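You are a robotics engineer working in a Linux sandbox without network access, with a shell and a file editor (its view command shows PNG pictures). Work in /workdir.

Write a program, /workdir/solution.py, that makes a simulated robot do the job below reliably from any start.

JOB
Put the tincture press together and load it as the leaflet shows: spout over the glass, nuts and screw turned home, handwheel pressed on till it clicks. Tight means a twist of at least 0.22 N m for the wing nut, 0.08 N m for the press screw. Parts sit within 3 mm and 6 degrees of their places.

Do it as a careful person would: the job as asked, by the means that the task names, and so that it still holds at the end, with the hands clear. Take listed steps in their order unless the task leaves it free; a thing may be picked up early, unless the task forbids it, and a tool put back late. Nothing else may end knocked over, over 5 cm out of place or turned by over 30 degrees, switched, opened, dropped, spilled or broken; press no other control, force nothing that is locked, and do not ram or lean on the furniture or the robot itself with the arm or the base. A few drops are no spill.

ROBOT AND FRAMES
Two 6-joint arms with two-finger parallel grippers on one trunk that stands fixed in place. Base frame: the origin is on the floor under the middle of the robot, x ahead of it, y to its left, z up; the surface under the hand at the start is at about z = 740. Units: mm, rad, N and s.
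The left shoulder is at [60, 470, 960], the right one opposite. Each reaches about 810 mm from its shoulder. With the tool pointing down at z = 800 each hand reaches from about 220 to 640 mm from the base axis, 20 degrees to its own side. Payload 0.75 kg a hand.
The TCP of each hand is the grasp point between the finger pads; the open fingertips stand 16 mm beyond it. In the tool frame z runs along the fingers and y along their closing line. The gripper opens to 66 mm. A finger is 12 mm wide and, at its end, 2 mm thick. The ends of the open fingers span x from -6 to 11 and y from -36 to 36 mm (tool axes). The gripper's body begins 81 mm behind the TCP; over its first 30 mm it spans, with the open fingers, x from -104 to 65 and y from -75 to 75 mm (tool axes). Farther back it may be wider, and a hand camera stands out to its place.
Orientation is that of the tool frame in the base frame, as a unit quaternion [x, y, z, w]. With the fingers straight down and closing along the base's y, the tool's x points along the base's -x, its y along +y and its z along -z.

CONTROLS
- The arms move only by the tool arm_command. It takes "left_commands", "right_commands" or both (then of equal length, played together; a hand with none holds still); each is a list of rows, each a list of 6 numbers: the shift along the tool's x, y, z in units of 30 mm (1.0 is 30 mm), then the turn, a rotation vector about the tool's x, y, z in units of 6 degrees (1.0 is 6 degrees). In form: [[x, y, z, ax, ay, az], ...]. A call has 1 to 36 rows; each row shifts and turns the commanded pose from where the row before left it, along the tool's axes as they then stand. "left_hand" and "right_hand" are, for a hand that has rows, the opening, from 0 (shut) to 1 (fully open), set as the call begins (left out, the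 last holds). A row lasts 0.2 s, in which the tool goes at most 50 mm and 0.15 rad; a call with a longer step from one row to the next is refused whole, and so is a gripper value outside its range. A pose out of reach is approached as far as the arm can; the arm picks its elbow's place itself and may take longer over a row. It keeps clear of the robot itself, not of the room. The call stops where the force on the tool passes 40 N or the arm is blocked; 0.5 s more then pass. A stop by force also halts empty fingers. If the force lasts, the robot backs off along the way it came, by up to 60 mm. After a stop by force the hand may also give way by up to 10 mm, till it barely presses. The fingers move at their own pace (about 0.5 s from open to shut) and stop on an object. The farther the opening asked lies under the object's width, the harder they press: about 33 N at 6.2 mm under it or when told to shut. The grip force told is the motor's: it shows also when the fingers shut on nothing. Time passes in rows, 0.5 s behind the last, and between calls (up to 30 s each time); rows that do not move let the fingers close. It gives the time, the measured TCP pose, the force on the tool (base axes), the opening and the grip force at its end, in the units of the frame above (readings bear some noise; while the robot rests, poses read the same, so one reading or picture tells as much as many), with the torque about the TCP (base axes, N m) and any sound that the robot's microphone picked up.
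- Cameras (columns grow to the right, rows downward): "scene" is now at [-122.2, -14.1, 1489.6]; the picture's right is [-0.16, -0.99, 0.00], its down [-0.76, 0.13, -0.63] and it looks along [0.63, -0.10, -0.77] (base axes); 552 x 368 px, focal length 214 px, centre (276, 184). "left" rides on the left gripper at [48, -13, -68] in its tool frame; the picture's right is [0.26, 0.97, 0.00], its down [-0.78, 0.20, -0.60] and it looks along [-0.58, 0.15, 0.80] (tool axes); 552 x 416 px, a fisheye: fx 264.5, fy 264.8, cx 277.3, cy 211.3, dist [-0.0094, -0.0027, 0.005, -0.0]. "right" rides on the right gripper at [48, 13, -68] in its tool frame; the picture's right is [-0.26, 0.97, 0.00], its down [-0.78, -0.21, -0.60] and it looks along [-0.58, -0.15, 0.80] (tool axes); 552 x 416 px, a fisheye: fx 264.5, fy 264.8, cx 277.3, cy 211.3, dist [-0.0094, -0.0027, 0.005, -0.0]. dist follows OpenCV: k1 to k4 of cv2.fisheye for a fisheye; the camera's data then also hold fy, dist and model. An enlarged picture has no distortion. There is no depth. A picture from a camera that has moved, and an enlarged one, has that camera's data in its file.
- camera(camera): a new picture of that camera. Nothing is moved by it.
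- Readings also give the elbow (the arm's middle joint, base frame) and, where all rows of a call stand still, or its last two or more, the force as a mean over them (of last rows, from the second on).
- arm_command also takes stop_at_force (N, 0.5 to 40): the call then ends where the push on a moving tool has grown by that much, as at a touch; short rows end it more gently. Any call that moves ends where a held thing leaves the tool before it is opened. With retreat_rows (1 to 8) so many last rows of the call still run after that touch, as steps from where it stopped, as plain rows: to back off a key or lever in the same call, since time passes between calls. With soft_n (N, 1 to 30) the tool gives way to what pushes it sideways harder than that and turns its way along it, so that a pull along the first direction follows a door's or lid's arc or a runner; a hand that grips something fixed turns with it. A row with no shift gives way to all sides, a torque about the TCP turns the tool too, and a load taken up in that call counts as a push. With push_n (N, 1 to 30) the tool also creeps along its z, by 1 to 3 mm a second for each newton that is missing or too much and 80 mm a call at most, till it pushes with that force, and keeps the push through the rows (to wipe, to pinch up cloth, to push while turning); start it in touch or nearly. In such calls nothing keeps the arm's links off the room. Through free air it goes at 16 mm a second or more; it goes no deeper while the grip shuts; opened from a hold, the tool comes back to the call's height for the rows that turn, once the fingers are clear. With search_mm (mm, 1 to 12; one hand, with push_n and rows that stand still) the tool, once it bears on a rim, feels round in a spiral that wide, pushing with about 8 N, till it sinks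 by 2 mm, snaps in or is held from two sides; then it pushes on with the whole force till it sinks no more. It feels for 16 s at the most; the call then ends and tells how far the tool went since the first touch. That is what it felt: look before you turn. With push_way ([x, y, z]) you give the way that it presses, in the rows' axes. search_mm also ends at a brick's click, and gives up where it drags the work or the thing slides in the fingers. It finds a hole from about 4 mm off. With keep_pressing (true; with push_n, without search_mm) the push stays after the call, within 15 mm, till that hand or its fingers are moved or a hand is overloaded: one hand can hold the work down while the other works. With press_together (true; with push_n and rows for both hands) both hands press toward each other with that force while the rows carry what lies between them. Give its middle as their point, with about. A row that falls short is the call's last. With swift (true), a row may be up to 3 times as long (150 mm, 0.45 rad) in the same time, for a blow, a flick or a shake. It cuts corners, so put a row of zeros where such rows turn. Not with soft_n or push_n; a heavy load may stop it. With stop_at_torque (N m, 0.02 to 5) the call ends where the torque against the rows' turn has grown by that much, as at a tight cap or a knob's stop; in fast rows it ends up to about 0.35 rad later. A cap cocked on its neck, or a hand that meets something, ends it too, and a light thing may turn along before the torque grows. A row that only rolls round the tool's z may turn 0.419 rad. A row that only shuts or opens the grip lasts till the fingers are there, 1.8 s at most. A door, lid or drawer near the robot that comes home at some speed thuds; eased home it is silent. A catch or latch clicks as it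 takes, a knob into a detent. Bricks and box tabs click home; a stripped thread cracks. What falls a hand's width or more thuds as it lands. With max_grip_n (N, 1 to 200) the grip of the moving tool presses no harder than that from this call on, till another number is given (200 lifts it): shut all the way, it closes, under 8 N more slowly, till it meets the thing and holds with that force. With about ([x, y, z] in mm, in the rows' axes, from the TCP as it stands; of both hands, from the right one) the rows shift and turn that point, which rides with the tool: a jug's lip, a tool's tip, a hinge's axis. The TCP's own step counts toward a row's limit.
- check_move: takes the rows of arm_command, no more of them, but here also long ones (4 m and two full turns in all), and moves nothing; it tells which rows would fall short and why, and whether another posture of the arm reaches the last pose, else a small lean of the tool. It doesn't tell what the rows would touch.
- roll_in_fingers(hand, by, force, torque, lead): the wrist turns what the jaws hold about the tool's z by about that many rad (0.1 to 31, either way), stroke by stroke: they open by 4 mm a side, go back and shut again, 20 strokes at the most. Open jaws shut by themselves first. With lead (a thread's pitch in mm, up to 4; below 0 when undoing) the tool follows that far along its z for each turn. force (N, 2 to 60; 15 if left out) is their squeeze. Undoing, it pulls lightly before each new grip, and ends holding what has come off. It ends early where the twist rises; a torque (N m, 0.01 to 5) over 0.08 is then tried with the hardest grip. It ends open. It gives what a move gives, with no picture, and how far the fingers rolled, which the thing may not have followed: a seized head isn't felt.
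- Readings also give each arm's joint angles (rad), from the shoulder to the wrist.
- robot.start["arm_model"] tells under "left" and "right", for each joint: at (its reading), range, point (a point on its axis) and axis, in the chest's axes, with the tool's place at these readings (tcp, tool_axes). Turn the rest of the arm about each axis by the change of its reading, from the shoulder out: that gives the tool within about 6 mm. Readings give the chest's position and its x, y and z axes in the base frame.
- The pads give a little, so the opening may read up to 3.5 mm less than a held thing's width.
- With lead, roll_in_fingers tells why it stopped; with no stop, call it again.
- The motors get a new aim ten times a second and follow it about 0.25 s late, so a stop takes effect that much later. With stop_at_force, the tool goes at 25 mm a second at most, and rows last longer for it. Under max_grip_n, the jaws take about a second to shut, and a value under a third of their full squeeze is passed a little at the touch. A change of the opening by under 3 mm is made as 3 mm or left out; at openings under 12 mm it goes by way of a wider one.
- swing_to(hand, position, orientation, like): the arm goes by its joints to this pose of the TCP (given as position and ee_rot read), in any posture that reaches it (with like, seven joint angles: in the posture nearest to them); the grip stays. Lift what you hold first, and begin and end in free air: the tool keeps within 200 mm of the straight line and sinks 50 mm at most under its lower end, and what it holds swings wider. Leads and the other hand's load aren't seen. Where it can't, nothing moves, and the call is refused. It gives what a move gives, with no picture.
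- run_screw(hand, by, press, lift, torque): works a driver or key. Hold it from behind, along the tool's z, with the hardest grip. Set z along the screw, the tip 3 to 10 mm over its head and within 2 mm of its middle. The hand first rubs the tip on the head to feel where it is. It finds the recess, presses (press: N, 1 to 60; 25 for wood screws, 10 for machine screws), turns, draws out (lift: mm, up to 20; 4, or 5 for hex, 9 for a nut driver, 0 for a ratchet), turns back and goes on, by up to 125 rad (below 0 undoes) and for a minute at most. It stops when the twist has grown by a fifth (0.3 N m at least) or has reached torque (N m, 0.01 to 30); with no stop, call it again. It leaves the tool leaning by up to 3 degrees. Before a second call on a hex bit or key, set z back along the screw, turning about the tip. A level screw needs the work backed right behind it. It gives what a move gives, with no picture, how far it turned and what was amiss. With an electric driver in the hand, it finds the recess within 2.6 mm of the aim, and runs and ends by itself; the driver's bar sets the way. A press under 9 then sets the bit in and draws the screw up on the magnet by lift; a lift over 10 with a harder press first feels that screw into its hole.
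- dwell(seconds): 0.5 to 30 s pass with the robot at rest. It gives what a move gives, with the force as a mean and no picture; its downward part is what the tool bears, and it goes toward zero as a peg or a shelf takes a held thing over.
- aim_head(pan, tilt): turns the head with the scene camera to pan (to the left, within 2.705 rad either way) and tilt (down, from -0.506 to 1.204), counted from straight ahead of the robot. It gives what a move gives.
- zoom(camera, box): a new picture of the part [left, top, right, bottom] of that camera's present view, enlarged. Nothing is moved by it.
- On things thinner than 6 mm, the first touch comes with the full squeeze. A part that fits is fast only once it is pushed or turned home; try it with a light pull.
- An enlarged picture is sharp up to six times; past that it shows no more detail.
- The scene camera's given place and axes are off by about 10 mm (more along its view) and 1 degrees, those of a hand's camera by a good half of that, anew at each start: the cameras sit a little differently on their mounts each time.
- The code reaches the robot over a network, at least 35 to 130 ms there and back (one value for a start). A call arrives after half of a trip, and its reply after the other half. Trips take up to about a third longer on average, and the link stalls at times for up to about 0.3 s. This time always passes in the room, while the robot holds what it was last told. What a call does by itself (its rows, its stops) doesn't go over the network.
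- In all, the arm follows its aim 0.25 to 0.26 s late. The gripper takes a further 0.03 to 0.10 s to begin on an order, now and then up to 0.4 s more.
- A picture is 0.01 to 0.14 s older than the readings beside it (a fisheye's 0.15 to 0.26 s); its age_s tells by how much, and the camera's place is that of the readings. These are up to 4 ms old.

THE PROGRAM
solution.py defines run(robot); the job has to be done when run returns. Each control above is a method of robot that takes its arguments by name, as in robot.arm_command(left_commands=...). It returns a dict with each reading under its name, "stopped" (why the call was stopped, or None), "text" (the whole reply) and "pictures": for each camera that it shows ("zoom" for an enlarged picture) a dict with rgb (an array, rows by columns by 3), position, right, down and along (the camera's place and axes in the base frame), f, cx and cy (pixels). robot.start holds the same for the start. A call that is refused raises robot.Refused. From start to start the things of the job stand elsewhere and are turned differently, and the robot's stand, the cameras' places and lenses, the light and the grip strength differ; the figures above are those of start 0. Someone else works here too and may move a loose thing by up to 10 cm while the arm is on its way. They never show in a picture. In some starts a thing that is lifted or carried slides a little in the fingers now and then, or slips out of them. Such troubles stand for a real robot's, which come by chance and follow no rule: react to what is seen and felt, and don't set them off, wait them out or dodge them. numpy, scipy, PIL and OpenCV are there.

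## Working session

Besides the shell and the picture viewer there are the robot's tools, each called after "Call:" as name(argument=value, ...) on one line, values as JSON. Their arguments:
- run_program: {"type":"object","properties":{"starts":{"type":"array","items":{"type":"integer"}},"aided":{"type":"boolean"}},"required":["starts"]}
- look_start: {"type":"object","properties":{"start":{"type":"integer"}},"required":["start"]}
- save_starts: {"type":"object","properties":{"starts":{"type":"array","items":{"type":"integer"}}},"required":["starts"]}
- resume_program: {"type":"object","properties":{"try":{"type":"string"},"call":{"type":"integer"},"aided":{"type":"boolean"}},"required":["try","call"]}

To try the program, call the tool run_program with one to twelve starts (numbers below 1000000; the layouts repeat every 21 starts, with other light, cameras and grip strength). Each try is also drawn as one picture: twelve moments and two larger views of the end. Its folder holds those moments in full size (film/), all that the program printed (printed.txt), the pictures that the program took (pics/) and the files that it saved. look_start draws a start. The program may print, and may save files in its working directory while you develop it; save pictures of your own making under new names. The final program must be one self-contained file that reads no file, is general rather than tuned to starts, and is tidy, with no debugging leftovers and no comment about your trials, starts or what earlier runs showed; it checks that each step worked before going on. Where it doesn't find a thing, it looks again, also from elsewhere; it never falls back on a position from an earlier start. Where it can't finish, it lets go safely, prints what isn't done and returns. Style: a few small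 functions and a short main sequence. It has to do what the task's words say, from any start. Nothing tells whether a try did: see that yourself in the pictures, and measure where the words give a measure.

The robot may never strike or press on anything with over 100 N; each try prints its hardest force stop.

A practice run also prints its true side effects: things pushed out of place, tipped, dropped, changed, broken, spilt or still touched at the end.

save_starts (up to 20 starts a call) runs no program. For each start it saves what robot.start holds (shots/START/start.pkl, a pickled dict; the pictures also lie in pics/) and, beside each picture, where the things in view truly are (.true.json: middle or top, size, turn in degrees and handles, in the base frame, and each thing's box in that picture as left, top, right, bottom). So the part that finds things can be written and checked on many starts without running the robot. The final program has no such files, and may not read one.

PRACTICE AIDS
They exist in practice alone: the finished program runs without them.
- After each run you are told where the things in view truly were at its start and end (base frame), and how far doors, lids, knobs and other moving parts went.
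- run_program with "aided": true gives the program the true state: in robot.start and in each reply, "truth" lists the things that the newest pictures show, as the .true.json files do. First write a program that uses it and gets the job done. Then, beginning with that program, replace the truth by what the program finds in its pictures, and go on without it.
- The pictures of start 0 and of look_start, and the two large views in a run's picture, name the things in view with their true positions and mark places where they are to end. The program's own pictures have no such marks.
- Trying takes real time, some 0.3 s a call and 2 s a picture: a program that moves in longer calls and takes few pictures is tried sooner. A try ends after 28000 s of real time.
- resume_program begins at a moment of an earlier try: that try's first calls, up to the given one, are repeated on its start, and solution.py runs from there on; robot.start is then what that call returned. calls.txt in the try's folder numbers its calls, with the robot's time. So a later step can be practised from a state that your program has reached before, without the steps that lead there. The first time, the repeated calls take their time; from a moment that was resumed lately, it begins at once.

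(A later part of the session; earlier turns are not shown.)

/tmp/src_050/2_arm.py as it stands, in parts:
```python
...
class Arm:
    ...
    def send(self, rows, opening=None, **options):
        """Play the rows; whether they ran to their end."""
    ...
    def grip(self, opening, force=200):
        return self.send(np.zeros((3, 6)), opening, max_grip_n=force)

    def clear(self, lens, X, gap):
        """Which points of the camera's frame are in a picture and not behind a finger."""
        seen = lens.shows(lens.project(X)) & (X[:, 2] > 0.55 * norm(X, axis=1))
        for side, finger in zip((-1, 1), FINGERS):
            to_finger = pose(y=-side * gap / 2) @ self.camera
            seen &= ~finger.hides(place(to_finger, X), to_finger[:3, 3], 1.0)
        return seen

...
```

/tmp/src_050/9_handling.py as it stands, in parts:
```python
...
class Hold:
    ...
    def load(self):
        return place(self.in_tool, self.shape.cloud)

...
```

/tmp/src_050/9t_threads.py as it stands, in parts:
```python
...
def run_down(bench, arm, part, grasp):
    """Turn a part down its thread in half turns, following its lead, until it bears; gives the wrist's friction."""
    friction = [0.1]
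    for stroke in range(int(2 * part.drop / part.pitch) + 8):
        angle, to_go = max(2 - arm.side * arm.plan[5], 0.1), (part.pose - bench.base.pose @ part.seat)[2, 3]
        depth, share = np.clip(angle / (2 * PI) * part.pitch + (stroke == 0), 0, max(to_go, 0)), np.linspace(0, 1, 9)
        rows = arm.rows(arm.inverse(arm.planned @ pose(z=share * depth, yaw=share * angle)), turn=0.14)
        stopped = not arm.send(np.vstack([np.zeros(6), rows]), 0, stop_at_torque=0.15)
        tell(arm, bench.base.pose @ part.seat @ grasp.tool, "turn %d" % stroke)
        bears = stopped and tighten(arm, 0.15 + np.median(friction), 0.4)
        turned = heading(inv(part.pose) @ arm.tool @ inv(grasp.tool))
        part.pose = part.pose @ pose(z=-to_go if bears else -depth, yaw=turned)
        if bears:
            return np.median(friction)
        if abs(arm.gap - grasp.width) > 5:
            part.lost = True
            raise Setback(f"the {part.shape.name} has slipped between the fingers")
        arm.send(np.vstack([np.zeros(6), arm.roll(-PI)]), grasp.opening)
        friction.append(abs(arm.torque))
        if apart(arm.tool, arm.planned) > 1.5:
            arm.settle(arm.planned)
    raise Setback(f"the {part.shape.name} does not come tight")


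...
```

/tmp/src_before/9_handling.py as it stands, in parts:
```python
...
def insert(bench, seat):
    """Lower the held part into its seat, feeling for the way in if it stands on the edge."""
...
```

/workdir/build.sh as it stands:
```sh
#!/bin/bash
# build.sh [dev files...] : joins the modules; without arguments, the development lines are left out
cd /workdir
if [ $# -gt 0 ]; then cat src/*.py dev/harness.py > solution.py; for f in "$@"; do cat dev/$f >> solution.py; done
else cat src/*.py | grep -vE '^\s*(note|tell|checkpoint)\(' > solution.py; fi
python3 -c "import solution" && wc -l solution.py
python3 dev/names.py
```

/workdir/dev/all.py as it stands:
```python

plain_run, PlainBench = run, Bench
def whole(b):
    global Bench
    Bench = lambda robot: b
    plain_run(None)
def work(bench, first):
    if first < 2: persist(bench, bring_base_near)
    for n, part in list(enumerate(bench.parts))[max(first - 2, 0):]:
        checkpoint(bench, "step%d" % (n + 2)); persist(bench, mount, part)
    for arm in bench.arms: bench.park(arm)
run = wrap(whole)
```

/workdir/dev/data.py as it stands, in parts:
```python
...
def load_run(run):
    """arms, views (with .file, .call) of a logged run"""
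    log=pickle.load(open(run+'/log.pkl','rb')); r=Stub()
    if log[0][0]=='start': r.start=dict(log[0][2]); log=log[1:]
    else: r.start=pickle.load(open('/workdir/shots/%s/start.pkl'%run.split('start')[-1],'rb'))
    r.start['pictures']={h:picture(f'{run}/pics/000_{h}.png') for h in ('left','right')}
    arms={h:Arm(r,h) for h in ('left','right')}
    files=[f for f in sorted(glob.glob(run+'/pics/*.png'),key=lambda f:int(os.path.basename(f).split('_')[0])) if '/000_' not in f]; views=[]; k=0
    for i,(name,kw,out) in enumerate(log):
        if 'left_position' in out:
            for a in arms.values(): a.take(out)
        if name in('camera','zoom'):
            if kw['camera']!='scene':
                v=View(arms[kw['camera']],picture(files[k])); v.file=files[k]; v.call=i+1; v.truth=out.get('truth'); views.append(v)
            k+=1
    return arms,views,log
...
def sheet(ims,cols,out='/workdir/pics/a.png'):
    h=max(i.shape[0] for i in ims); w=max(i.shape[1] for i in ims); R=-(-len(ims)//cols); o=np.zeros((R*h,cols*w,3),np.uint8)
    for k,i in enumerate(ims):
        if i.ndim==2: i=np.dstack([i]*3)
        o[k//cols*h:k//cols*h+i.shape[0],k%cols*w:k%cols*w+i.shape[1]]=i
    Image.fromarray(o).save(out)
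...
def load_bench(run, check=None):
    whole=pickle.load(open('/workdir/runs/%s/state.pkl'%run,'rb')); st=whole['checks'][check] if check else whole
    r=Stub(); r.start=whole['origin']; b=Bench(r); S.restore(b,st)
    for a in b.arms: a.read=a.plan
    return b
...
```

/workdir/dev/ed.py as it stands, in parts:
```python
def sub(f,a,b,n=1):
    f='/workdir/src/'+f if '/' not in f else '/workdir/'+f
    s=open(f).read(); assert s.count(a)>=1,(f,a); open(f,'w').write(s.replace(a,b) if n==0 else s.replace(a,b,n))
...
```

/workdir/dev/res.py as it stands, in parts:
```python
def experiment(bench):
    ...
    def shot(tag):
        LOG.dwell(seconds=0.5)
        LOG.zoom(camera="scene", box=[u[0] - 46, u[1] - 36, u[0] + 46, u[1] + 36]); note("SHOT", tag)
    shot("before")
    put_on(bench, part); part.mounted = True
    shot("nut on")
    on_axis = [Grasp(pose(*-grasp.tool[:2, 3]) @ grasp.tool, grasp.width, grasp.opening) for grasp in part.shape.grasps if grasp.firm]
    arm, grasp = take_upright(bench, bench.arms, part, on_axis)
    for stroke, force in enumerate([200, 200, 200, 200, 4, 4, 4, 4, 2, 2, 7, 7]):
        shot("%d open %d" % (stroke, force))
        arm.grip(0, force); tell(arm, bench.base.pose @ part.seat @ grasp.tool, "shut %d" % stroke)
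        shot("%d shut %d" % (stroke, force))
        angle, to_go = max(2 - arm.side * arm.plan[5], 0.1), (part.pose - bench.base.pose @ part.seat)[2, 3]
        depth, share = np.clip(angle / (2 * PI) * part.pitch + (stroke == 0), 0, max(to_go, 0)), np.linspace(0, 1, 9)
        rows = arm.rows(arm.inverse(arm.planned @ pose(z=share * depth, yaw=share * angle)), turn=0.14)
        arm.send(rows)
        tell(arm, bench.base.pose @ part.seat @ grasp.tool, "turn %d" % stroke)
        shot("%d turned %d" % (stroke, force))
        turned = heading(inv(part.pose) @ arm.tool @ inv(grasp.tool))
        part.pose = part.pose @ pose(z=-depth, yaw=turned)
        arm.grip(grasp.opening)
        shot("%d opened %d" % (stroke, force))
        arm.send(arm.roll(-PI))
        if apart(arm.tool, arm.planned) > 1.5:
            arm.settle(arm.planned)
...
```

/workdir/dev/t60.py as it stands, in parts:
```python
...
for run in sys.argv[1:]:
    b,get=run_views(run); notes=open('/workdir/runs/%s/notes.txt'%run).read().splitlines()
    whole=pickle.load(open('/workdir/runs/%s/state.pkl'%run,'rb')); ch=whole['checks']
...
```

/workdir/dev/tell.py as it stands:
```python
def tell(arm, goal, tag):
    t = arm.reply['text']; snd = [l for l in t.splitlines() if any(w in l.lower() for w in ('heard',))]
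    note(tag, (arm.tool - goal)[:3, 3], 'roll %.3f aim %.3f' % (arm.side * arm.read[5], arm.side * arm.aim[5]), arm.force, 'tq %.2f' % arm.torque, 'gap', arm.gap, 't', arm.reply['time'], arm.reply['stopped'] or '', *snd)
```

```bash
cd /workdir; cat runs/051_start254/notes.txt | grep -v SHOT | cut -c1-170; cat > dev/t61.py <<'EOF'
from data import *
run=sys.argv[1]; R='/workdir/runs/'+run
log=pickle.load(open(R+'/log.pkl','rb')); off=pickle.load(open(R+'/state.pkl','rb'))['call']-(len(log)-1)
files=iter(f for f in sorted(glob.glob(R+'/pics/*.png'),key=lambda f:int(os.path.basename(f).split('_')[0])) if '/000_' not in f); pic={}
for i,(name,kw,out) in enumerate(log):
    if name in('camera','zoom'): pic[i+off]=next(files)
shots=[(int(l.split()[0]),' '.join(l.split()[2:])) for l in open(R+'/notes.txt') if ' SHOT ' in l]
ims=[]
for c,t in shots:
    im=np.array(Image.open(pic[c]).convert('RGB')); ims.append(im)
pickle.dump((shots,ims),open('/tmp/shots.pkl','wb'))
print(ims[0].shape)
sel=[int(a) for a in sys.argv[2:]]
out=[]
for k in sel:
    im=ims[k].copy(); cv2.putText(im,shots[k][1],(4,18),0,.6,(255,255,0),2); out.append(im)
sheet(out,3)
EOF
cd dev; python3 t61.py 051_start254 0 2 3 18 30 49
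```

```text
546 plan wing nut right [ 500.4 -182.9] goal [361.9 -30.  937.9] cost 2+3+0 tilt 0.21
549 measure wing nut right 0.64 [-0.1 -1.2 -0.  -0.1  0.2 -1. ] 
554 measure wing nut right 0.62 [ 0.1 -0.2  0.2  0.   0.2  0.3] 
555 at [ 1.  -0.  -1.6  0.2  0.1  0.1] [ 0.8 -0.6  1.7]
558 hand wing nut 0.67 gap 38.7 [ 0.5  0.5  0.4 -0.1 -0.1 -0.5]
558 CHECKPOINT wing nut held
560 hand wing nut 0.67 gap 38.7 [ 0.2  0.3  2.  -0.6 -0.2 -0.9]
561 measure base right 0.86 [-0.6 -1.1  0.2 -0.2  0.2  0.2] 
561 off [-1.1  0.8 12.9  0.2  0.5  0.3]
563 hand wing nut 0.65 gap 38.7 [ 0.5  0.4  1.6 -0.7 -0.2 -0.8]
564 measure base right 0.82 [ 0.3 -0.3 -0.4 -0.   0.  -0.1] 
564 off [-0.1 -0.7  0.1 -0.2 -0.1 -0. ]
565 depth 11.1 [ 1.5 -0.5 11.5] [2.  1.1 2.9]
566 depth 5.5 [ 1.8 -0.1 10.4] [ 1.9  3.4 12.1]
570 measure base right 0.87 [-0.5 -0.2  1.8  0.1 -0.1 -0.1] 
571 measure wing nut right 0.66 [ 1.4  1.1 -2.5 -0.3  0.6  0.1] 
575 measure wing nut right 0.69 [ 0.2  1.4 -1.4  0.5 -0.3 -0.2] 
577 measure wing nut right 0.78 [-0.   0.3  0.3  0.1 -0.3  0.2] 
578 at [ 0.1  0.9  0.1  0.1 -0.1  0.2] [ 8.1 11.9  2.6]
581 shut 0 [-1.2 -0.4  5.6] roll 0.529 aim 0.525 [ 8.9 12.   1.1] tq -0.03 gap 38.7 t 1436.4 
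584 turn 0 [-0.9  1.1  5.7] roll 1.997 aim 2.004 [ 3.2  2.8 -0.6] tq 0.11 gap 38.7 t 1441.1 
595 shut 1 [-0.5  0.6  5.2] roll -1.145 aim -1.143 [-0.4 -2.1 -2. ] tq 0.11 gap 38.7 t 1454.9 
598 turn 1 [ 0.3 -0.   5.2] roll 1.993 aim 1.999 [ 6.8  7.7 -0.7] tq 0.11 gap 38.7 t 1462.0 
610 shut 2 [-0.   0.2  3.1] roll -1.145 aim -1.141 [ 1.5  0.7 -0.5] tq 0.05 gap 38.7 t 1478.6 
613 turn 2 [-0.1 -0.5  2.5] roll 1.993 aim 2.001 [ 4.4  4.6 -0.6] tq 0.10 gap 38.7 t 1485.7 
626 shut 3 [ 0.2 -0.2  1.9] roll -1.138 aim -1.137 [ 1.9  0.8 -1.1] tq 0.09 gap 38.7 t 1504.2 
629 turn 3 [ 0.3 -0.1  2.7] roll 2.000 aim 2.004 [4.9 6.6 0.4] tq 0.10 gap 38.7 t 1511.4 
639 shut 4 [-0.4 -0.   3.1] roll -1.136 aim -1.137 [ 4.2  6.7 -0.1] tq -0.03 gap 39.6 t 1523.1 
642 turn 4 [-6.4  4.7  3.1] roll 1.375 aim 1.375 [ 0.7  3.4 -1.4] tq -0.04 gap 32.6 t 1529.2 stopped in row 22 (right hand): the held thing left the tool; the commanded p
655 shut 5 [-9.4  5.7 -1.2] roll -1.772 aim -1.764 [2.7 4.9 3.8] tq 0.03 gap 18.5 t 1552.6 
658 turn 5 [  6.3 -11.6  -1.1] roll 1.993 aim 2.010 [ -1.9 -12.1   3.4] tq 0.18 gap 15.4 t 1561.3 
671 shut 6 [-4.7  5.8  0.9] roll -1.143 aim -1.139 [5.2 5.6 3.3] tq -0.03 gap 39.6 t 1582.9 
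674 turn 6 [-10.    5.9  -1.5] roll 1.295 aim 1.301 [-0.9  0.8 -0.8] tq -0.00 gap 25.7 t 1589.5 stopped in row 20 (right hand): the held thing left the tool; the commande
687 shut 7 [-14.4   3.8  -6.5] roll -1.847 aim -1.845 [-1.6 -2.   2.9] tq 0.02 gap 13.0 t 1615.4 
690 turn 7 [-12.7   7.2  -7.6] roll 2.000 aim 2.009 [2.2 1.7 0.4] tq 0.09 gap 0.0 t 1623.5 
700 shut 8 [-10.9   8.5  -3.8] roll -1.143 aim -1.140 [-1.  -2.8 -1. ] tq -0.01 gap 43.8 t 1639.9 
703 turn 8 [-15.6   6.   -7.6] roll 2.009 aim 2.009 [-3.1 -4.7  0.1] tq -0.01 gap 13.2 t 1647.2 
716 shut 9 [-19.6   8.9 -16. ] roll -1.150 aim -1.151 [-2.9 -5.3 -0.7] tq 0.05 gap 0.0 t 1670.6 
719 turn 9 [-20.4  10.7 -16.9] roll 1.991 aim 1.999 [1.1 1.3 0.5] tq 0.07 gap 0.0 t 1677.8 
731 shut 10 [-11.7   5.3  -7.6] roll -1.147 aim -1.149 [-2.7 -5.8 -1.6] tq -0.07 gap 0.0 t 1698.8 
734 turn 10 [-12.1   5.4  -8. ] roll 2.000 aim 2.001 [-5.5 -6.7 -1.9] tq 0.09 gap 0.0 t 1705.9 
747 shut 11 [-40.4  27.8 -13. ] roll -1.159 aim -1.154 [2.3 4.4 1.9] tq 0.08 gap 0.2 t 1729.3 
750 turn 11 [-40.8  27.1 -12.7] roll 1.981 aim 1.996 [-0.6 -0.7  0.3] tq 0.09 gap 0.2 t 1736.4 
(368, 552, 3)
```

View /workdir/pics/a.png

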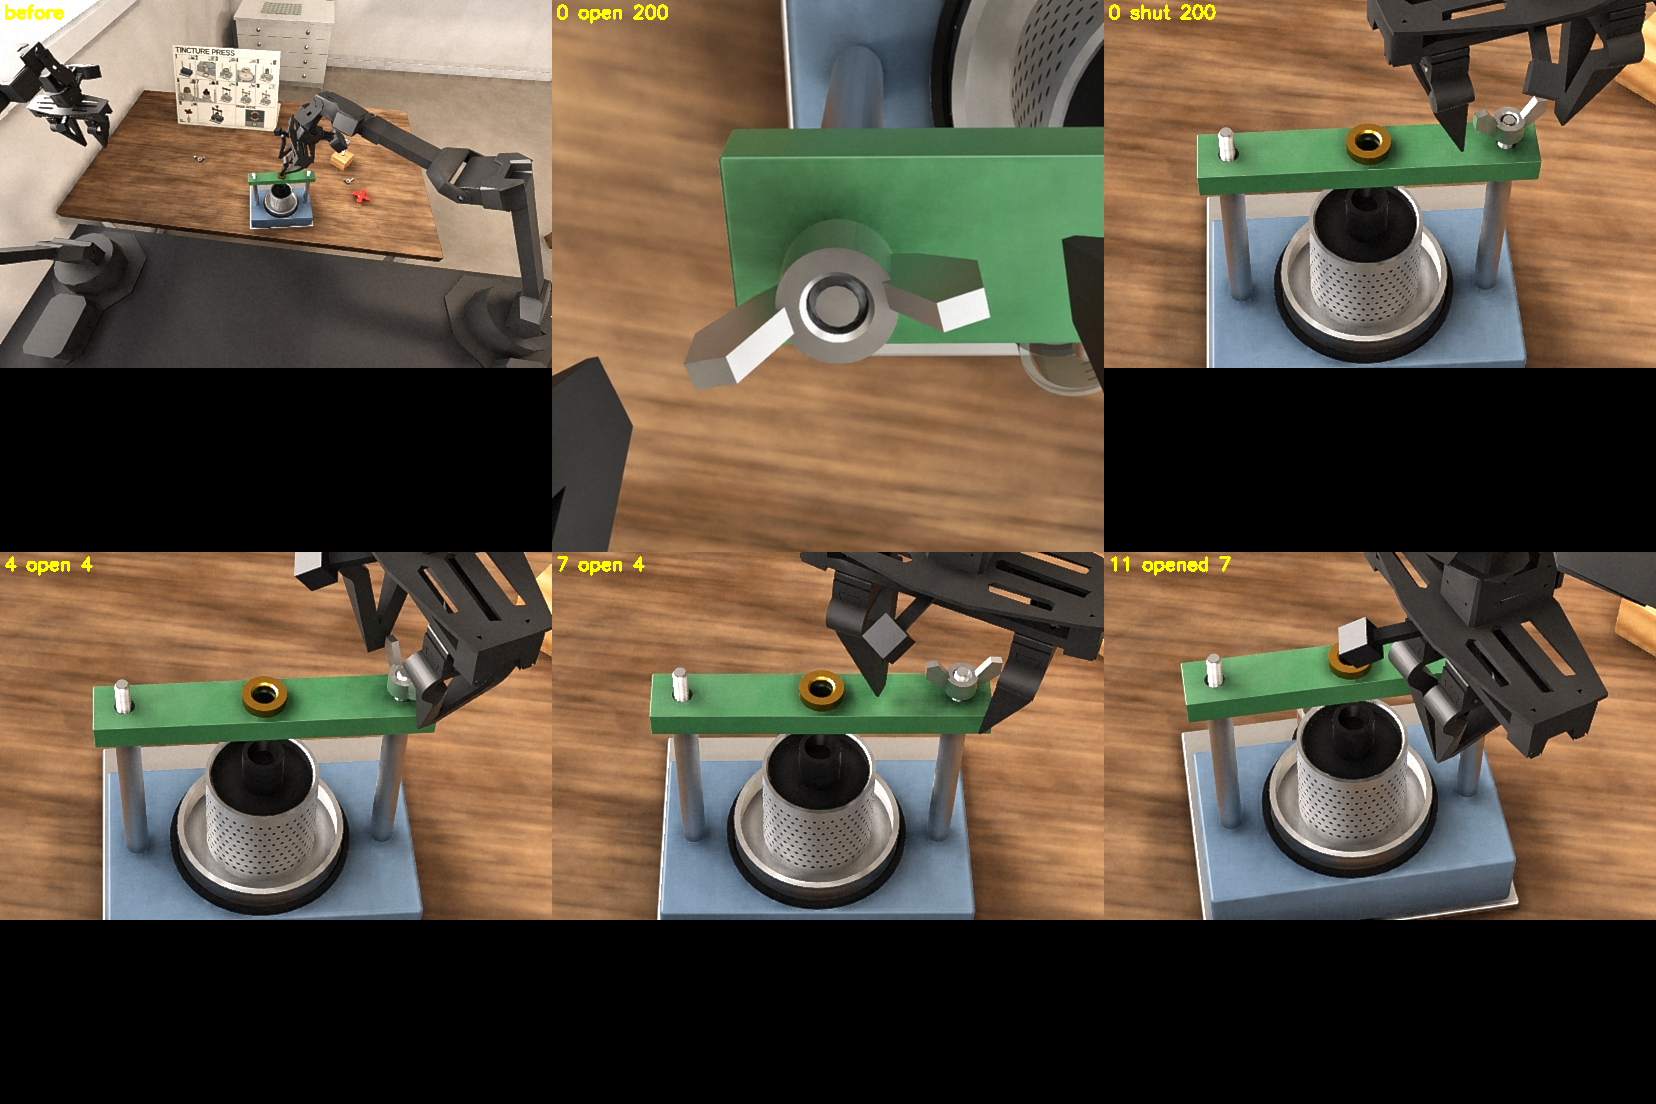

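```bash
cd /workdir/dev; sed -i "s/if name in('camera','zoom'): pic/if out.get('pictures') and name!='start' and name in('camera','zoom','aim_head'): pic/" t61.py; python3 t61.py 051_start254 0 2 3 >/dev/null; cat > t62.py <<'EOF'
from data import *
shots,ims=pickle.load(open('/tmp/shots.pkl','rb'))
g=[cv2.GaussianBlur(cv2.cvtColor(i,cv2.COLOR_RGB2GRAY).astype(np.float32),(0,0),1.0) for i in ims]
boxes=dict(stud=(110,120,140,170),bush=(238,118,290,170),foot=(112,270,150,308),ring=(225,335,300,364),pan=(185,280,215,325),sleeve_top=(203,195,240,250),sleeve_low=(240,290,290,325),knob=(243,188,285,240))
def shift(a,b,box):
    x0,y0,x1,y1=box; m=np.zeros(a.shape,np.uint8); t=a[y0:y1,x0:x1]
    W=np.float32([[1,0,x0],[0,1,y0]])
    try: _,W=cv2.findTransformECC(t,b,W,cv2.MOTION_TRANSLATION,(3,60,1e-5),None,1)
    except cv2.error: return np.array([np.nan]*2)
    return (W[:,2]-[x0,y0])*0.6
print(' '*14,*['%13s'%k for k in boxes])
for k in range(int(sys.argv[1]),int(sys.argv[2])):
    print('%-14s'%shots[k][1],*['%6.2f %6.2f'%tuple(shift(g[0],g[k],b)) for b in boxes.values()])
EOF
python3 t62.py 0 20
```

```text
                        stud          bush          foot          ring           pan    sleeve_top    sleeve_low          knob
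before           0.00   0.00   0.00   0.00   0.00   0.00   0.00   0.00   0.00   0.00   0.00   0.00   0.00   0.00   0.00   0.00
nut on            nan    nan    nan    nan    nan    nan    nan    nan   0.02  12.97    nan    nan    nan    nan  17.57   2.14
0 open 200     -10.09  -3.93  -2.19  -2.02 -48.79 -23.67    nan    nan    nan    nan  35.81 -20.60   3.27  -8.99    nan    nan
0 shut 200        nan    nan   2.25   2.61    nan    nan    nan    nan    nan    nan    nan    nan  -3.25  -3.50   6.57   2.52
0 turned 200      nan    nan   2.27   2.71    nan    nan    nan    nan    nan    nan    nan    nan  -3.18  -3.51   6.24   2.75
0 opened 200      nan    nan   2.33   2.72    nan    nan    nan    nan    nan    nan    nan    nan  -5.23  -4.37   6.31   2.62
1 open 200        nan    nan   2.07   2.67    nan    nan    nan    nan    nan    nan    nan    nan  -6.17  -4.51   6.38   2.51
1 shut 200        nan    nan   1.91   2.61    nan    nan    nan    nan    nan    nan    nan    nan  -6.44  -4.43   6.93   1.97
1 turned 200      nan    nan   2.17   2.79    nan    nan    nan    nan    nan    nan    nan    nan  -1.54  -3.13   6.90   2.12
1 opened 200      nan    nan   2.43   2.84    nan    nan    nan    nan    nan    nan    nan    nan  -1.59  -3.29   6.33   3.09
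2 open 200        nan    nan   2.37   2.89    nan    nan    nan    nan    nan    nan    nan    nan  -1.43  -3.34   6.12   2.67
2 shut 200        nan    nan   2.08   2.86    nan    nan    nan    nan    nan    nan    nan    nan  -1.55  -3.28   2.97   0.50
2 turned 200      nan    nan   2.09   2.96    nan    nan    nan    nan    nan    nan    nan    nan  -1.43  -2.97   6.48   3.17
2 opened 200      nan    nan   2.47   3.04    nan    nan    nan    nan    nan    nan    nan    nan  -1.36  -2.95   6.28   3.10
3 open 200        nan    nan   2.29   3.02    nan    nan    nan    nan    nan    nan    nan    nan  -1.64  -3.03   6.59   2.59
3 shut 200        nan    nan   2.03   2.99    nan    nan    nan    nan    nan    nan    nan    nan  -1.16  -3.22   6.94   2.46
3 turned 200      nan    nan   2.18   2.97    nan    nan    nan    nan    nan    nan    nan    nan  -1.36  -2.89   7.05   3.04
3 opened 200      nan    nan   2.48   3.02    nan    nan    nan    nan    nan    nan    nan    nan  -1.10  -2.92   6.42   3.34
4 open 4          nan    nan   2.25   2.96    nan    nan    nan    nan    nan    nan    nan    nan  -1.37  -2.94   6.75   3.26
4 shut 4          nan    nan   1.91   2.96    nan    nan    nan    nan    nan    nan    nan    nan  -5.54  -4.01   6.96   2.76
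```

```bash
cd /workdir/dev; ls ../runs/051_start254/pics/*.png | head -20; python3 - <<'EOF'
import pickle
L=pickle.load(open('/workdir/runs/051_start254/log.pkl','rb'))
print([(i,n,list(o.get('pictures',{}))) for i,(n,k,o) in enumerate(L[:12])])
EOF
```

```text
../runs/051_start254/pics/592_right.png
../runs/051_start254/pics/594_scene.png
../runs/051_start254/pics/596_zoom.png
../runs/051_start254/pics/599_zoom.png
../runs/051_start254/pics/604_zoom.png
../runs/051_start254/pics/608_zoom.png
../runs/051_start254/pics/610_zoom.png
../runs/051_start254/pics/611_right.png
../runs/051_start254/pics/613_zoom.png
../runs/051_start254/pics/614_right.png
../runs/051_start254/pics/620_zoom.png
../runs/051_start254/pics/621_zoom.png
../runs/051_start254/pics/623_zoom.png
../runs/051_start254/pics/625_zoom.png
../runs/051_start254/pics/627_zoom.png
../runs/051_start254/pics/630_zoom.png
../runs/051_start254/pics/633_zoom.png
../runs/051_start254/pics/636_zoom.png
../runs/051_start254/pics/640_zoom.png
../runs/051_start254/pics/645_zoom.png
[(0, 'start', ['right']), (1, 'aim_head', []), (2, 'camera', ['scene']), (3, 'dwell', []), (4, 'zoom', ['zoom']), (5, 'arm_command', []), (6, 'arm_command', []), (7, 'zoom', ['zoom']), (8, 'arm_command', []), (9, 'arm_command', []), (10, 'arm_command', []), (11, 'arm_command', [])]
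```

```bash
cd /workdir/dev; sed -i "s/if out.get('pictures') and name!='start' and name in('camera','zoom','aim_head'): pic/if name in('start','camera','zoom'): pic/" t61.py; python3 t61.py 051_start254 0 2 3 >/dev/null; python3 t62.py 0 20
```

```text
                        stud          bush          foot          ring           pan    sleeve_top    sleeve_low          knob
before           0.00   0.00   0.00   0.00   0.00   0.00   0.00   0.00   0.00   0.00   0.00   0.00   0.00   0.00   0.00   0.00
nut on           0.18   0.04  -0.21   0.48   0.02  -0.08   0.04   0.00   0.01  -0.01   0.01  -0.07   0.02  -0.01   0.05   0.01
0 open 200      -0.08  -0.02  -0.48   0.43  -0.01  -0.10   0.02  -0.00   0.01   0.02  -0.05  -0.14   0.02  -0.01  -0.02  -0.01
0 shut 200      -0.03   0.02  -0.49   0.42   0.04  -0.12   0.00   0.03   0.01   0.03  -0.03  -0.09  -0.00   0.01  -0.01   0.03
0 turned 200    -0.02   0.01  -0.34   0.49   0.09  -0.13   0.14   0.09   0.08   0.10   0.03  -0.17   0.15   0.09   0.06   0.13
0 opened 200    -0.05  -0.00  -0.35   0.42  -0.03  -0.17   0.02   0.02   0.02   0.02  -0.04  -0.20   0.01   0.01   0.01   0.02
1 open 200      -0.05  -0.01  -0.40   0.41   0.02  -0.15   0.00   0.01   0.02   0.00  -0.03  -0.14   0.01   0.01   0.03   0.04
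1 shut 200       0.00   0.05  -0.34   0.70   0.05  -0.08   0.05   0.19   0.07   0.18   0.03   0.09   0.12   0.32   0.15   0.40
1 turned 200    -0.04  -0.01  -0.40   0.65  -0.01  -0.16  -0.00   0.15   0.09   0.18   0.03   0.03   0.09   0.27   0.02   0.36
1 opened 200    -0.03  -0.02  -0.32   0.63  -0.07  -0.24  -0.01   0.11   0.08   0.17   0.03  -0.04   0.09   0.23   0.03   0.31
2 open 200      -0.01  -0.04  -0.35   0.62  -0.06  -0.15  -0.03   0.11   0.09   0.17   0.04   0.07   0.10   0.25   0.01   0.26
2 shut 200       0.00   0.05  -0.43   0.83   0.08  -0.04   0.03   0.26   0.10   0.31   0.06   0.29   0.12   0.52   0.18   0.52
2 turned 200     0.01   0.07  -0.37   0.84   0.09  -0.08   0.10   0.27   0.10   0.32   0.11   0.26   0.15   0.52   0.11   0.55
2 opened 200    -0.02  -0.02  -0.39   0.78   0.00  -0.19  -0.01   0.20   0.10   0.30   0.05   0.23   0.09   0.45   0.03   0.49
3 open 200      -0.03  -0.04  -0.44   0.79   0.02  -0.20  -0.01   0.20   0.09   0.29   0.06   0.33   0.10   0.45   0.08   0.50
3 shut 200       0.01   0.08  -0.40   0.89   0.11  -0.06   0.05   0.37   0.16   0.51   0.11   0.41   0.19   0.74   0.21   0.78
3 turned 200     0.02   0.01  -0.38   0.89   0.10  -0.07   0.09   0.38   0.16   0.51   0.13   0.36   0.19   0.75   0.20   0.76
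3 opened 200    -0.03   0.02  -0.43   0.83   0.06  -0.19  -0.08   0.29   0.13   0.40   0.13   0.38   0.16   0.64   0.14   0.61
4 open 4        -0.03   0.04  -0.46   0.81   0.03  -0.21  -0.12   0.29   0.12   0.41   0.13   0.47   0.16   0.66   0.18   0.68
4 shut 4         0.02   0.07  -0.43   0.87   0.10  -0.06   0.06   0.36   0.19   0.54   0.11   0.42   0.20   0.72   0.17   0.74
```

```bash
cd /workdir; python3 - <<'EOF'
s=open('dev/res.py').read()
s=s.replace("[200, 200, 200, 200, 4, 4, 4, 4, 2, 2, 7, 7]","[5, 5, 5, 5, 7, 7, 7, 3, 3, 200, 200]")
s=s.replace("""        arm.grip(0, force); tell(arm, bench.base.pose @ part.seat @ grasp.tool, "shut %d" % stroke)
""","""        arm.grip(0, force); tell(arm, bench.base.pose @ part.seat @ grasp.tool, "soft %d" % stroke)
        arm.grip(0); tell(arm, bench.base.pose @ part.seat @ grasp.tool, "shut %d" % stroke)
""")
s=s.replace("""        shot("%d turned %d" % (stroke, force))\n""","").replace("""        shot("%d opened %d" % (stroke, force))\n""","")
open('dev/res.py','w').write(s)
EOF
./build.sh note.py tell.py all.py res.py
```

```text
2087 solution.py
```

Call:
resume_program(try="050_start254", call=542)

```text
start 254: the program ran to its end; ended at 1653 s after 155 calls; force stops 0; side effects: none; picture: runs/052_start254/film.png
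truly, at the start (base frame, mm): tincture press base middle [590.0, 25.0, 844.0], turned 105.0 degrees; dram glass middle [354.0, 24.0, 762.0], turned 57.0 degrees; spouted drip pan middle [617.0, 290.0, 749.0], turned -11.0 degrees; grooved drain disc middle [340.0, 332.0, 745.0], turned 64.0 degrees; perforated sleeve middle [432.0, 286.0, 772.0], turned -83.0 degrees; muslin herb bundle middle [395.0, 426.0, 760.0], turned -117.0 degrees; black press plate middle [405.0, 191.0, 757.0], turned -80.0 degrees; green crossbar middle [390.0, -330.0, 751.0], turned -150.0 degrees; wing nut middle [293.0, -157.0, 748.0], turned -3.0 degrees; wing nut middle [347.0, -123.0, 748.0], turned -81.0 degrees; press screw middle [596.0, -152.0, 803.0], turned -124.0 degrees; red handwheel middle [435.0, -216.0, 750.0], turned 68.0 degrees; press screw holder middle [596.0, -153.0, 760.0], turned -124.0 degrees
truly, at the end (base frame, mm): tincture press base middle [371.0, 53.0, 844.0], turned 101.0 degrees; dram glass middle [427.0, 63.0, 770.0], turned 145.0 degrees; spouted drip pan middle [362.0, 51.0, 805.0], turned 100.0 degrees; perforated sleeve middle [345.0, 48.0, 832.0], turned 3.0 degrees; black press plate middle [345.0, 48.0, 867.0], turned -118.0 degrees; green crossbar middle [344.0, 48.0, 926.0], turned 101.0 degrees; wing nut middle [533.0, 379.0, 751.0], turned 93.0 degrees; wing nut middle [359.0, -25.0, 943.0], turned -148.0 degrees; press screw middle [596.0, -152.0, 803.0], turned -124.0 degrees; red handwheel middle [435.0, -216.0, 750.0], turned 68.0 degrees; press screw holder middle [596.0, -153.0, 760.0], turned -124.0 degrees
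real 214 0 setbacks 232 MB
```

```bash
cd /workdir; grep -E " (soft|shut|turn) [0-9]+ \[" runs/052_start254/notes.txt | cut -c1-130; cd dev; python3 t61.py 052_start254 0 2 3 >/dev/null; python3 t62.py 0 24
```

```text
583 soft 0 [-1.3 -0.6  7. ] roll 0.539 aim 0.542 [3.6 5.1 0.5] tq -0.05 gap 39.6 t 1441.8 
584 shut 0 [-1.1 -0.2  7. ] roll 0.539 aim 0.542 [ 7.5 10.2  1.7] tq -0.05 gap 38.9 t 1443.0 
587 turn 0 [-0.6  1.1  6.4] roll 2.002 aim 2.007 [ 6.1  7.3 -0.2] tq 0.12 gap 38.9 t 1447.5 
594 soft 1 [0.1 0.2 7. ] roll -1.140 aim -1.139 [-0.1 -1.8 -0.4] tq -0.01 gap 39.8 t 1460.0 
595 shut 1 [0.1 0.2 7. ] roll -1.140 aim -1.139 [-1.3 -2.6 -2.9] tq -0.04 gap 38.7 t 1461.2 
598 turn 1 [ 0.5 -0.1  6.5] roll 1.995 aim 2.002 [3.8 4.6 0.6] tq 0.10 gap 38.9 t 1468.3 
607 soft 2 [ 0.3 -0.2  5.1] roll -1.141 aim -1.140 [4.6 5.1 0.3] tq 0.08 gap 39.6 t 1486.0 
608 shut 2 [ 0.3 -0.2  5.1] roll -1.140 aim -1.140 [ 7.5  9.7 -0.3] tq 0.08 gap 38.7 t 1487.2 
611 turn 2 [ 0.3 -0.2  5. ] roll 1.993 aim 2.002 [-1.2 -5.1 -5.2] tq 0.09 gap 38.9 t 1494.4 
618 soft 3 [ 0.4 -0.   5.4] roll -1.138 aim -1.137 [ 9.  12.3  0.7] tq -0.03 gap 39.6 t 1506.8 
619 shut 3 [ 0.4 -0.   5.4] roll -1.138 aim -1.137 [ 1.9  3.1 -0.6] tq -0.04 gap 38.9 t 1508.0 
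622 turn 3 [0.5 0.1 5.1] roll 2.000 aim 2.005 [ 0.6 -0.1 -0.7] tq 0.08 gap 38.9 t 1515.1 
629 soft 4 [ 0.7 -0.5  1.9] roll -1.136 aim -1.137 [-0.9 -2.6 -0.9] tq -0.03 gap 39.6 t 1527.9 
630 shut 4 [ 0.8 -0.3  2.2] roll -1.136 aim -1.137 [ 0.   0.3 -2.6] tq -0.09 gap 38.9 t 1529.1 
633 turn 4 [ 0.3 -0.   1.7] roll 1.998 aim 2.004 [ 5.9  7.1 -0.1] tq 0.11 gap 38.9 t 1536.2 
642 soft 5 [-0.7  1.2  2.7] roll -1.134 aim -1.136 [-0.9 -3.6 -2. ] tq -0.04 gap 39.4 t 1553.2 
643 shut 5 [-0.7  1.4  2.7] roll -1.136 aim -1.136 [ 7.1  8.6 -0.4] tq -0.07 gap 38.7 t 1554.3 
646 turn 5 [ 1.1 -1.7  2.2] roll 1.995 aim 2.006 [ 0.2 -3.4  0.1] tq 0.11 gap 38.7 t 1561.5 
651 soft 6 [ 0.1 -0.3  3.8] roll -1.133 aim -1.136 [2.4 0.8 0.2] tq -0.08 gap 39.6 t 1568.8 
652 shut 6 [ 0.1 -0.3  2.8] roll -1.133 aim -1.136 [-0.6 -3.1 -0.5] tq -0.01 gap 38.7 t 1569.9 
655 turn 6 [0.3 0.  3.4] roll 1.998 aim 2.006 [6.7 7.8 1.2] tq 0.08 gap 38.7 t 1577.1 
660 soft 7 [0.2 0.6 3.8] roll -1.136 aim -1.136 [ 0.5 -1.8 -1. ] tq -0.03 gap 39.6 t 1584.6 
661 shut 7 [0.2 0.6 3.8] roll -1.136 aim -1.136 [-0.7 -1.   0. ] tq -0.09 gap 38.9 t 1585.8 
664 turn 7 [ 1.1 -0.8  4.5] roll 1.998 aim 2.006 [4.  4.2 0.6] tq 0.10 gap 38.9 t 1592.9 
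669 soft 8 [0.4 0.2 3.6] roll -1.134 aim -1.136 [ 2.  -0.3 -1.3] tq 0.01 gap 39.6 t 1600.1 
670 shut 8 [0.4 0.2 3.6] roll -1.134 aim -1.136 [4.3 6.1 0.9] tq -0.08 gap 38.9 t 1601.3 
673 turn 8 [ 0.5 -0.4  3.6] roll 1.997 aim 2.006 [-1.6 -4.1  0.2] tq 0.10 gap 38.9 t 1608.4 
679 soft 9 [0.2 0.5 0.7] roll -1.136 aim -1.136 [-1.  -2.9  0.4] tq -0.04 gap 38.7 t 1617.5 
680 shut 9 [0.2 0.5 0.7] roll -1.136 aim -1.136 [-0.3 -1.7  1.4] tq -0.06 gap 38.7 t 1618.7 
683 turn 9 [ 1.3 -1.2 -0.9] roll 1.997 aim 2.006 [-4.  -9.5  1. ] tq 0.11 gap 38.7 t 1625.9 
689 soft 10 [-0.7  1.6 -1.2] roll -1.141 aim -1.136 [-2.  -4.7 -0.1] tq 0.08 gap 38.7 t 1635.8 
690 shut 10 [-0.5  1.2 -1.2] roll -1.141 aim -1.136 [-2.5 -4.4 -0.1] tq 0.10 gap 38.7 t 1637.0 
693 turn 10 [ 1.1 -1.4 -2. ] roll 2.002 aim 2.006 [-5.  -9.   0.2] tq 0.10 gap 38.7 t 1644.1 
                        stud          bush          foot          ring           pan    sleeve_top    sleeve_low          knob
before           0.00   0.00   0.00   0.00   0.00   0.00   0.00   0.00   0.00   0.00   0.00   0.00   0.00   0.00   0.00   0.00
nut on           0.17  -0.01  -0.29   0.49  -0.00  -0.02  -0.02   0.01   0.00   0.02  -0.01  -0.05   0.01  -0.01   0.01  -0.00
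0 open 5        -0.10  -0.06  -0.64   0.42   0.03  -0.09  -0.02   0.01  -0.01   0.02  -0.02  -0.15  -0.00  -0.01   0.01  -0.01
0 shut 5        -0.09   0.01  -0.67   0.42   0.04  -0.13  -0.05   0.01  -0.03   0.03  -0.05  -0.16  -0.03   0.00   0.01  -0.00
1 open 5        -0.08  -0.10  -0.52   0.39   0.05  -0.13  -0.03  -0.01   0.03   0.03  -0.00  -0.21   0.02  -0.01   0.06  -0.02
1 shut 5         0.00   0.13  -0.34   0.48   0.11  -0.09   0.08   0.10   0.09   0.12   0.03  -0.11   0.10   0.10   0.15   0.05
2 open 5        -0.05  -0.08  -0.46   0.41   0.01  -0.13  -0.05   0.00   0.04   0.04  -0.00  -0.19   0.03   0.02   0.08  -0.02
2 shut 5         0.03   0.06  -0.37   0.49   0.09  -0.10   0.08   0.10   0.10   0.13   0.06  -0.15   0.10   0.10   0.15   0.09
3 open 5        -0.04  -0.06  -0.40   0.44   0.02  -0.15  -0.00   0.02   0.10   0.10   0.03  -0.13   0.05   0.03   0.09   0.00
3 shut 5        -0.01   0.09  -0.37   0.50   0.09  -0.10   0.06   0.10   0.13   0.15   0.05  -0.13   0.10   0.11   0.19   0.06
4 open 7        -0.03  -0.05  -0.43   0.46   0.03  -0.15  -0.02   0.02   0.10   0.09   0.04  -0.12   0.04   0.05   0.11   0.02
4 shut 7         0.02   0.07  -0.38   0.52   0.09  -0.09   0.07   0.14   0.13   0.16   0.08  -0.10   0.13   0.13   0.20   0.08
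5 open 7        -0.02  -0.07  -0.40   0.46   0.02  -0.13   0.04   0.05   0.10   0.11   0.05  -0.11   0.06   0.05   0.15   0.02
5 shut 7        -0.01   0.02  -0.40   0.48   0.11  -0.10   0.06   0.11   0.15   0.17   0.05  -0.10   0.09   0.11   0.18   0.10
6 open 7         0.01  -0.07  -0.38   0.48   0.11  -0.14   0.05   0.07   0.10   0.08   0.08  -0.09   0.07   0.06   0.14   0.01
6 shut 7         0.00   0.07  -0.40   0.51   0.12  -0.07   0.06   0.13   0.16   0.20   0.05  -0.14   0.12   0.13   0.19   0.12
7 open 3         0.01  -0.05  -0.39   0.49   0.13  -0.14   0.06   0.08   0.08   0.09   0.08  -0.10   0.06   0.08   0.15   0.02
7 shut 3         0.03   0.06  -0.38   0.51   0.09  -0.09   0.05   0.13   0.15   0.17   0.08  -0.08   0.10   0.14   0.16   0.10
8 open 3         0.01  -0.09  -0.40   0.50   0.10  -0.14   0.07   0.09   0.13   0.10   0.07  -0.09   0.07   0.09   0.18   0.03
8 shut 3         0.04   0.03  -0.39   0.51   0.05  -0.08   0.07   0.12   0.14   0.13   0.09  -0.11   0.13   0.15   0.18   0.14
9 open 200       0.02  -0.05  -0.37   0.51   0.10  -0.15   0.10   0.09   0.11   0.12   0.08  -0.09   0.08   0.10   0.15   0.05
9 shut 200       0.04  -0.01  -0.44   0.58   0.07  -0.11   0.10   0.15   0.11   0.18   0.08   0.08   0.14   0.26   0.16   0.25
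10 open 200      0.03  -0.06  -0.36   0.58   0.10  -0.17   0.02   0.15   0.12   0.19   0.08   0.10   0.13   0.24   0.18   0.19
10 shut 200      0.05  -0.01  -0.35   0.71   0.07  -0.09   0.13   0.19   0.10   0.21   0.13   0.12   0.14   0.33   0.19   0.33
```

```bash
cd /workdir; python3 - <<'EOF'
import sys; sys.path.insert(0,'dev')
from ed import *
sub('2_arm.py','''    def clear(self, lens, X, gap):''','''    def clasp(self):
        """Meet a part slowly and only then squeeze it: a jolt would shake the loose parts on the press aside."""
        self.grip(0, 5)
        self.grip(0)

    def clear(self, lens, X, gap):''')
sub('9t_threads.py','''        stopped = not arm.send(np.vstack([np.zeros(6), rows]), 0, stop_at_torque=0.15)
''','''        arm.clasp()
        stopped = not arm.send(rows, stop_at_torque=0.15)
''')
sub('9t_threads.py','''        arm.grip(0)
        if not tighten''','''        arm.clasp()
        if not tighten''')
EOF
for r in runs/050_start2{52,59,60,61,65,68}; do echo "== $r"; awk '/CHECKPOINT (pan|disc|sleeve|plate|bundle) held/{on=1} /CHECKPOINT step/{on=0} on' $r/notes.txt | grep -E " (off|depth|search|SITS|held|SETBACK)|held$" | uniq | awk '/ off /{o=$0; next} {if(o!=""){print o; o=""} print}' | sed 's/  */ /g' | cut -d' ' -f2- | sed -E 's/CHECKPOINT/\n/; s/(depth [-0-9.]+ \[[^]]*\]).*/\1/; s/(search \[[^]]*\]).*/\1/; s/off \[ ?([^ ]+ [^ ]+) [^ ]+ ([^ ]+ [^ ]+).*/off \1 tilt \2/; s/SITS [a-z]+/SITS/' | tr '\n' ';' | sed 's/;; */\n/g'; echo; done
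```

```text
== runs/050_start252
; pan held;off 1.5 4.8 tilt 0.1 0.3;SETBACK the pan has slid in the hand ;SITS [271. 52.7 0.7 12.4] -56.7
pan held;off -0.5 0.1 tilt 0.4 0.4;depth -2.5 [-0.5 -1.6 2.2];SITS [ 0.7 -0.5 0.4 0.1] -0.5
disc held;off 1.2 -0.4 tilt 0.1 -0.2;depth 3.2 [-1.2 -0.1 3.2];depth -2.5 [-1.2 -0.1 -0.8];SITS [ 1.2 -1. 0.3 0. ] -1.0
sleeve held;off 0.3 -0.7 tilt -0.2 0.3;depth 2.2 [ 0.5 -0.3 5.5];depth -2.5 [ 0.5 -0.4 0.8];SITS [1.1 0.1 0.2 0. ] 0.1
bundle held;off 0.5 -0.2 tilt -0. -0.3;depth 47.8 [-0.1 -1.1 50.2];depth 39.5 [-0.6 -0.3 40.6];SITS [0. 0. 0. 0.] 0.0
plate held;off 0.5 0.7 tilt -0.4 0.;depth 7.0 [-1.6 1.4 6.8];depth -2.5 [-1.1 0.9 -0.3];SITS [ 1.7 -0.1 0. 0. ] -0.1;
== runs/050_start259
; pan held;SETBACK the base is not where it was ;SITS [523.2 51.5 0.5 21.5] -55.5
pan held;off 0.1 -0.8 tilt -0.1 -0.2;depth -2.5 [ 0.6 -0.3 -1.9];SITS [ 1.2 -0. 0.3 0.6] -0.0
disc held;off -0.5 -0.5 tilt 0. -0.2;depth 4.0 [-0.6 -0.8 5.5];depth -2.5 [-0.7 -1.5 0.2];SITS [ 2. -1. 0.2 0. ] -1.0
sleeve held;off 0. 0.5 tilt 0.1 -0.4;depth 3.1 [0.1 0. 1.6];depth -2.5 [ 0.2 -1.6 0.7];SITS [2.5 0.1 0.3 0. ] 0.1
bundle held;off -0. 0.3 tilt -0.2 0.;depth 48.6 [ 0.1 0.6 48.5];depth 39.5 [ 0.4 0.2 39.9];SITS [0. 0. 0. 0.] 0.0
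plate held;off 0.3 -0.7 tilt -0. 0.1;depth 8.5 [-1.4 -0.5 6.3];depth -2.5 [-0.9 0.3 -0.6];SITS [ 0.6 -0.7 0.2 0. ] -0.7;
== runs/050_start260
; pan held;SETBACK the pan has slid in the hand ;SITS [291.9 49.4 0.3 110.4] -53.4
pan held;off -0.3 0.3 tilt -0.2 0.4;depth -2.5 [-0.9 0.2 0.6];SITS [0.2 1. 0.3 8.4] 1.0;SITS [0.7 0.7 0.4 8.5] 0.7;SETBACK the pan did not go into its place ;SITS [0.7 0.7 0.4 8.5] 0.7;SITS [0.5 0.4 0.4 8.2] 0.4
pan held;off 0.4 -0.4 tilt -0.2 -0.3;depth -2.5 [ 0.6 -0. -1.3];SITS [0.7 0.5 0.5 1.9] 0.5
disc held;off 0.5 0.1 tilt -0.2 0.2;depth 2.4 [-0.8 -1.1 4.3];depth -2.5 [-1.6 -0.1 -0.8];SITS [ 1.4 -0.1 0.2 0. ] -0.1
sleeve held;SETBACK the sleeve has slid in the hand ;SITS [266.9 54.5 3.6 0. ] -58.5
sleeve held;off -0. 1.8 tilt 0.5 0.1;depth 2.8 [-0.9 -0.7 0.7];depth -2.5 [-0.4 0.4 -0.2];SITS [ 1.3 -0.3 0.2 0. ] -0.3
bundle held;off 0.5 0.6 tilt -0. -0.4;depth 49.4 [-0.4 -0.5 48.8];depth 39.5 [-0.6 -1.2 39.8];SITS [ 0. -0. 0. 0.] -0.0
plate held;off 0.4 -0.8 tilt 0.1 0.;depth 9.4 [-0.5 1.3 9.5];depth -1.5 [-0.4 1.2 1.3];SITS [ 2.4 -0.4 0.4 0. ] -0.4;
== runs/050_start261
; pan held;off -1.2 0.1 tilt -0.1 0.1;depth -1.7 [-0.1 0.3 -2.5];SITS [ 1.1 -0.9 0.4 0.4] -0.9
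disc held;off 1.7 0.6 tilt -0.4 -0.;depth 3.2 [-0. 1.2 4.6];depth -2.5 [-0.6 0.6 -1.3];SITS [ 1. -0.5 0.2 0. ] -0.5
sleeve held;off -0.9 -0.3 tilt -0.1 0.4;depth 3.0 [ 0.1 1.6 11. ];search [ 8.9 -2.8 11. ];SETBACK the sleeve does not go down ;SITS [276.8 59.5 0.5 0. ] -63.5
sleeve held;off 0.6 -0.8 tilt 0.1 0.;depth 2.0 [-0.5 1.3 1.6];depth -2.5 [-0.6 1. -0.6];SITS [ 0.8 -1. 0.1 0. ] -1.0
bundle held;off 0.8 0.2 tilt -0.2 0.;depth 46.9 [-0. -0.7 46.2];depth 39.5 [-0.2 -0.7 38.1];SITS [0. 0. 0. 0.] 0.0
plate held;off -0.1 -0.9 tilt -0.2 -0.;depth 8.2 [-0.2 0.6 8.7];depth -2.3 [ 0.1 1. -0.3];SITS [ 0.5 -1. 0.5 0. ] -1.0;
== runs/050_start265
; pan held;off 0.6 0.3 tilt -0. 0.;depth -2.5 [ 0.3 -0.9 0.2];SITS [0.2 0.6 0.1 9.7] 0.6;SITS [ 0.1 0.8 0.1 10.6] 0.8;SETBACK the pan did not go into its place ;SITS [ 0.1 0.8 0.1 10.6] 0.8;SITS [ 0.6 1.2 0.2 10.5] 1.2
pan held;off 0.5 1.6 tilt -2.2 0.1;depth -1.9 [0.8 2.2 3.3];search [5. 5.7 0.5];SITS [14.5 6.9 1. 2. ] 6.9;SITS [14.1 6.7 1.3 2.4] 6.7;SETBACK the pan did not go into its place ;SITS [14.1 6.7 1.3 2.4] 6.7;SITS [14.5 3.4 1.8 0.9] 3.4
pan held;off -0.4 0.6 tilt -0.3 -0.2;depth -2.5 [ 0.3 -0.5 -1.4];SITS [ 1. -0.4 0.4 0.6] -0.4
disc held;off -0.2 0.1 tilt -0. -0.;depth 3.5 [ 0.4 -1.3 4.3];depth -2.5 [ 0.7 -1.7 0.5];SITS [ 1.5 -1.1 0.2 0. ] -1.1
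sleeve held;off -0.1 0.3 tilt -0.2 0.1;depth 3.6 [ 0. -1.4 4.5];depth -2.5 [ 0.2 -1.6 -1. ];SITS [2.3 0.2 0.4 0. ] 0.2
bundle held;off 0.5 -0.4 tilt -0.2 -0.1;depth 48.5 [-0.9 0.8 48. ];depth 39.5 [-0.2 0.4 40. ];SITS [0. 0. 0. 0.] 0.0
plate held;off -0.6 -0.2 tilt -0.2 -0.3;depth 7.8 [-0.7 0.3 8.3];depth -2.5 [-0.5 0.6 0.3];SITS [ 1.2 -1.4 0.5 0. ] -2.6;
== runs/050_start268
; pan held;off -0.4 0.1 tilt 0. 0.3;depth -2.5 [ 0.7 -0.5 1.8];SITS [0.3 0.3 0.1 2.1] 0.3
disc held;off 0.1 -0.5 tilt 0.2 0.;depth 2.2 [1.4 0.3 4.3];depth -2.5 [ 0.7 0.1 -1. ];SITS [ 1. -0.9 0.4 0. ] -0.9
sleeve held;off -0.2 -0. tilt 0.5 0.2;depth 3.1 [-0.2 0.8 2.9];depth -2.5 [0.5 0.8 1.2];SITS [5.9 5.1 0.5 0. ] 5.1;SITS [6.5 8.7 0.9 0. ] 8.7;SETBACK the sleeve did not go into its place ;SITS [6.5 8.7 0.9 0. ] 8.7;SITS [ 2.3 -0.3 0.2 0. ] -0.3
bundle held;off 0.7 0.4 tilt 0.1 -0.;depth 48.4 [-0.7 -0.7 50.1];depth 39.5 [-0.8 -1. 41.9];SITS [0. 0. 0. 0.] 0.0
plate held;off 0. 0.9 tilt -0.1 0.1;depth 7.6 [0.4 0.8 8.2];depth -2.5 [ 0.3 1.2 -0.9];SITS [2.1 0.1 0.2 0. ] 0.1;
```

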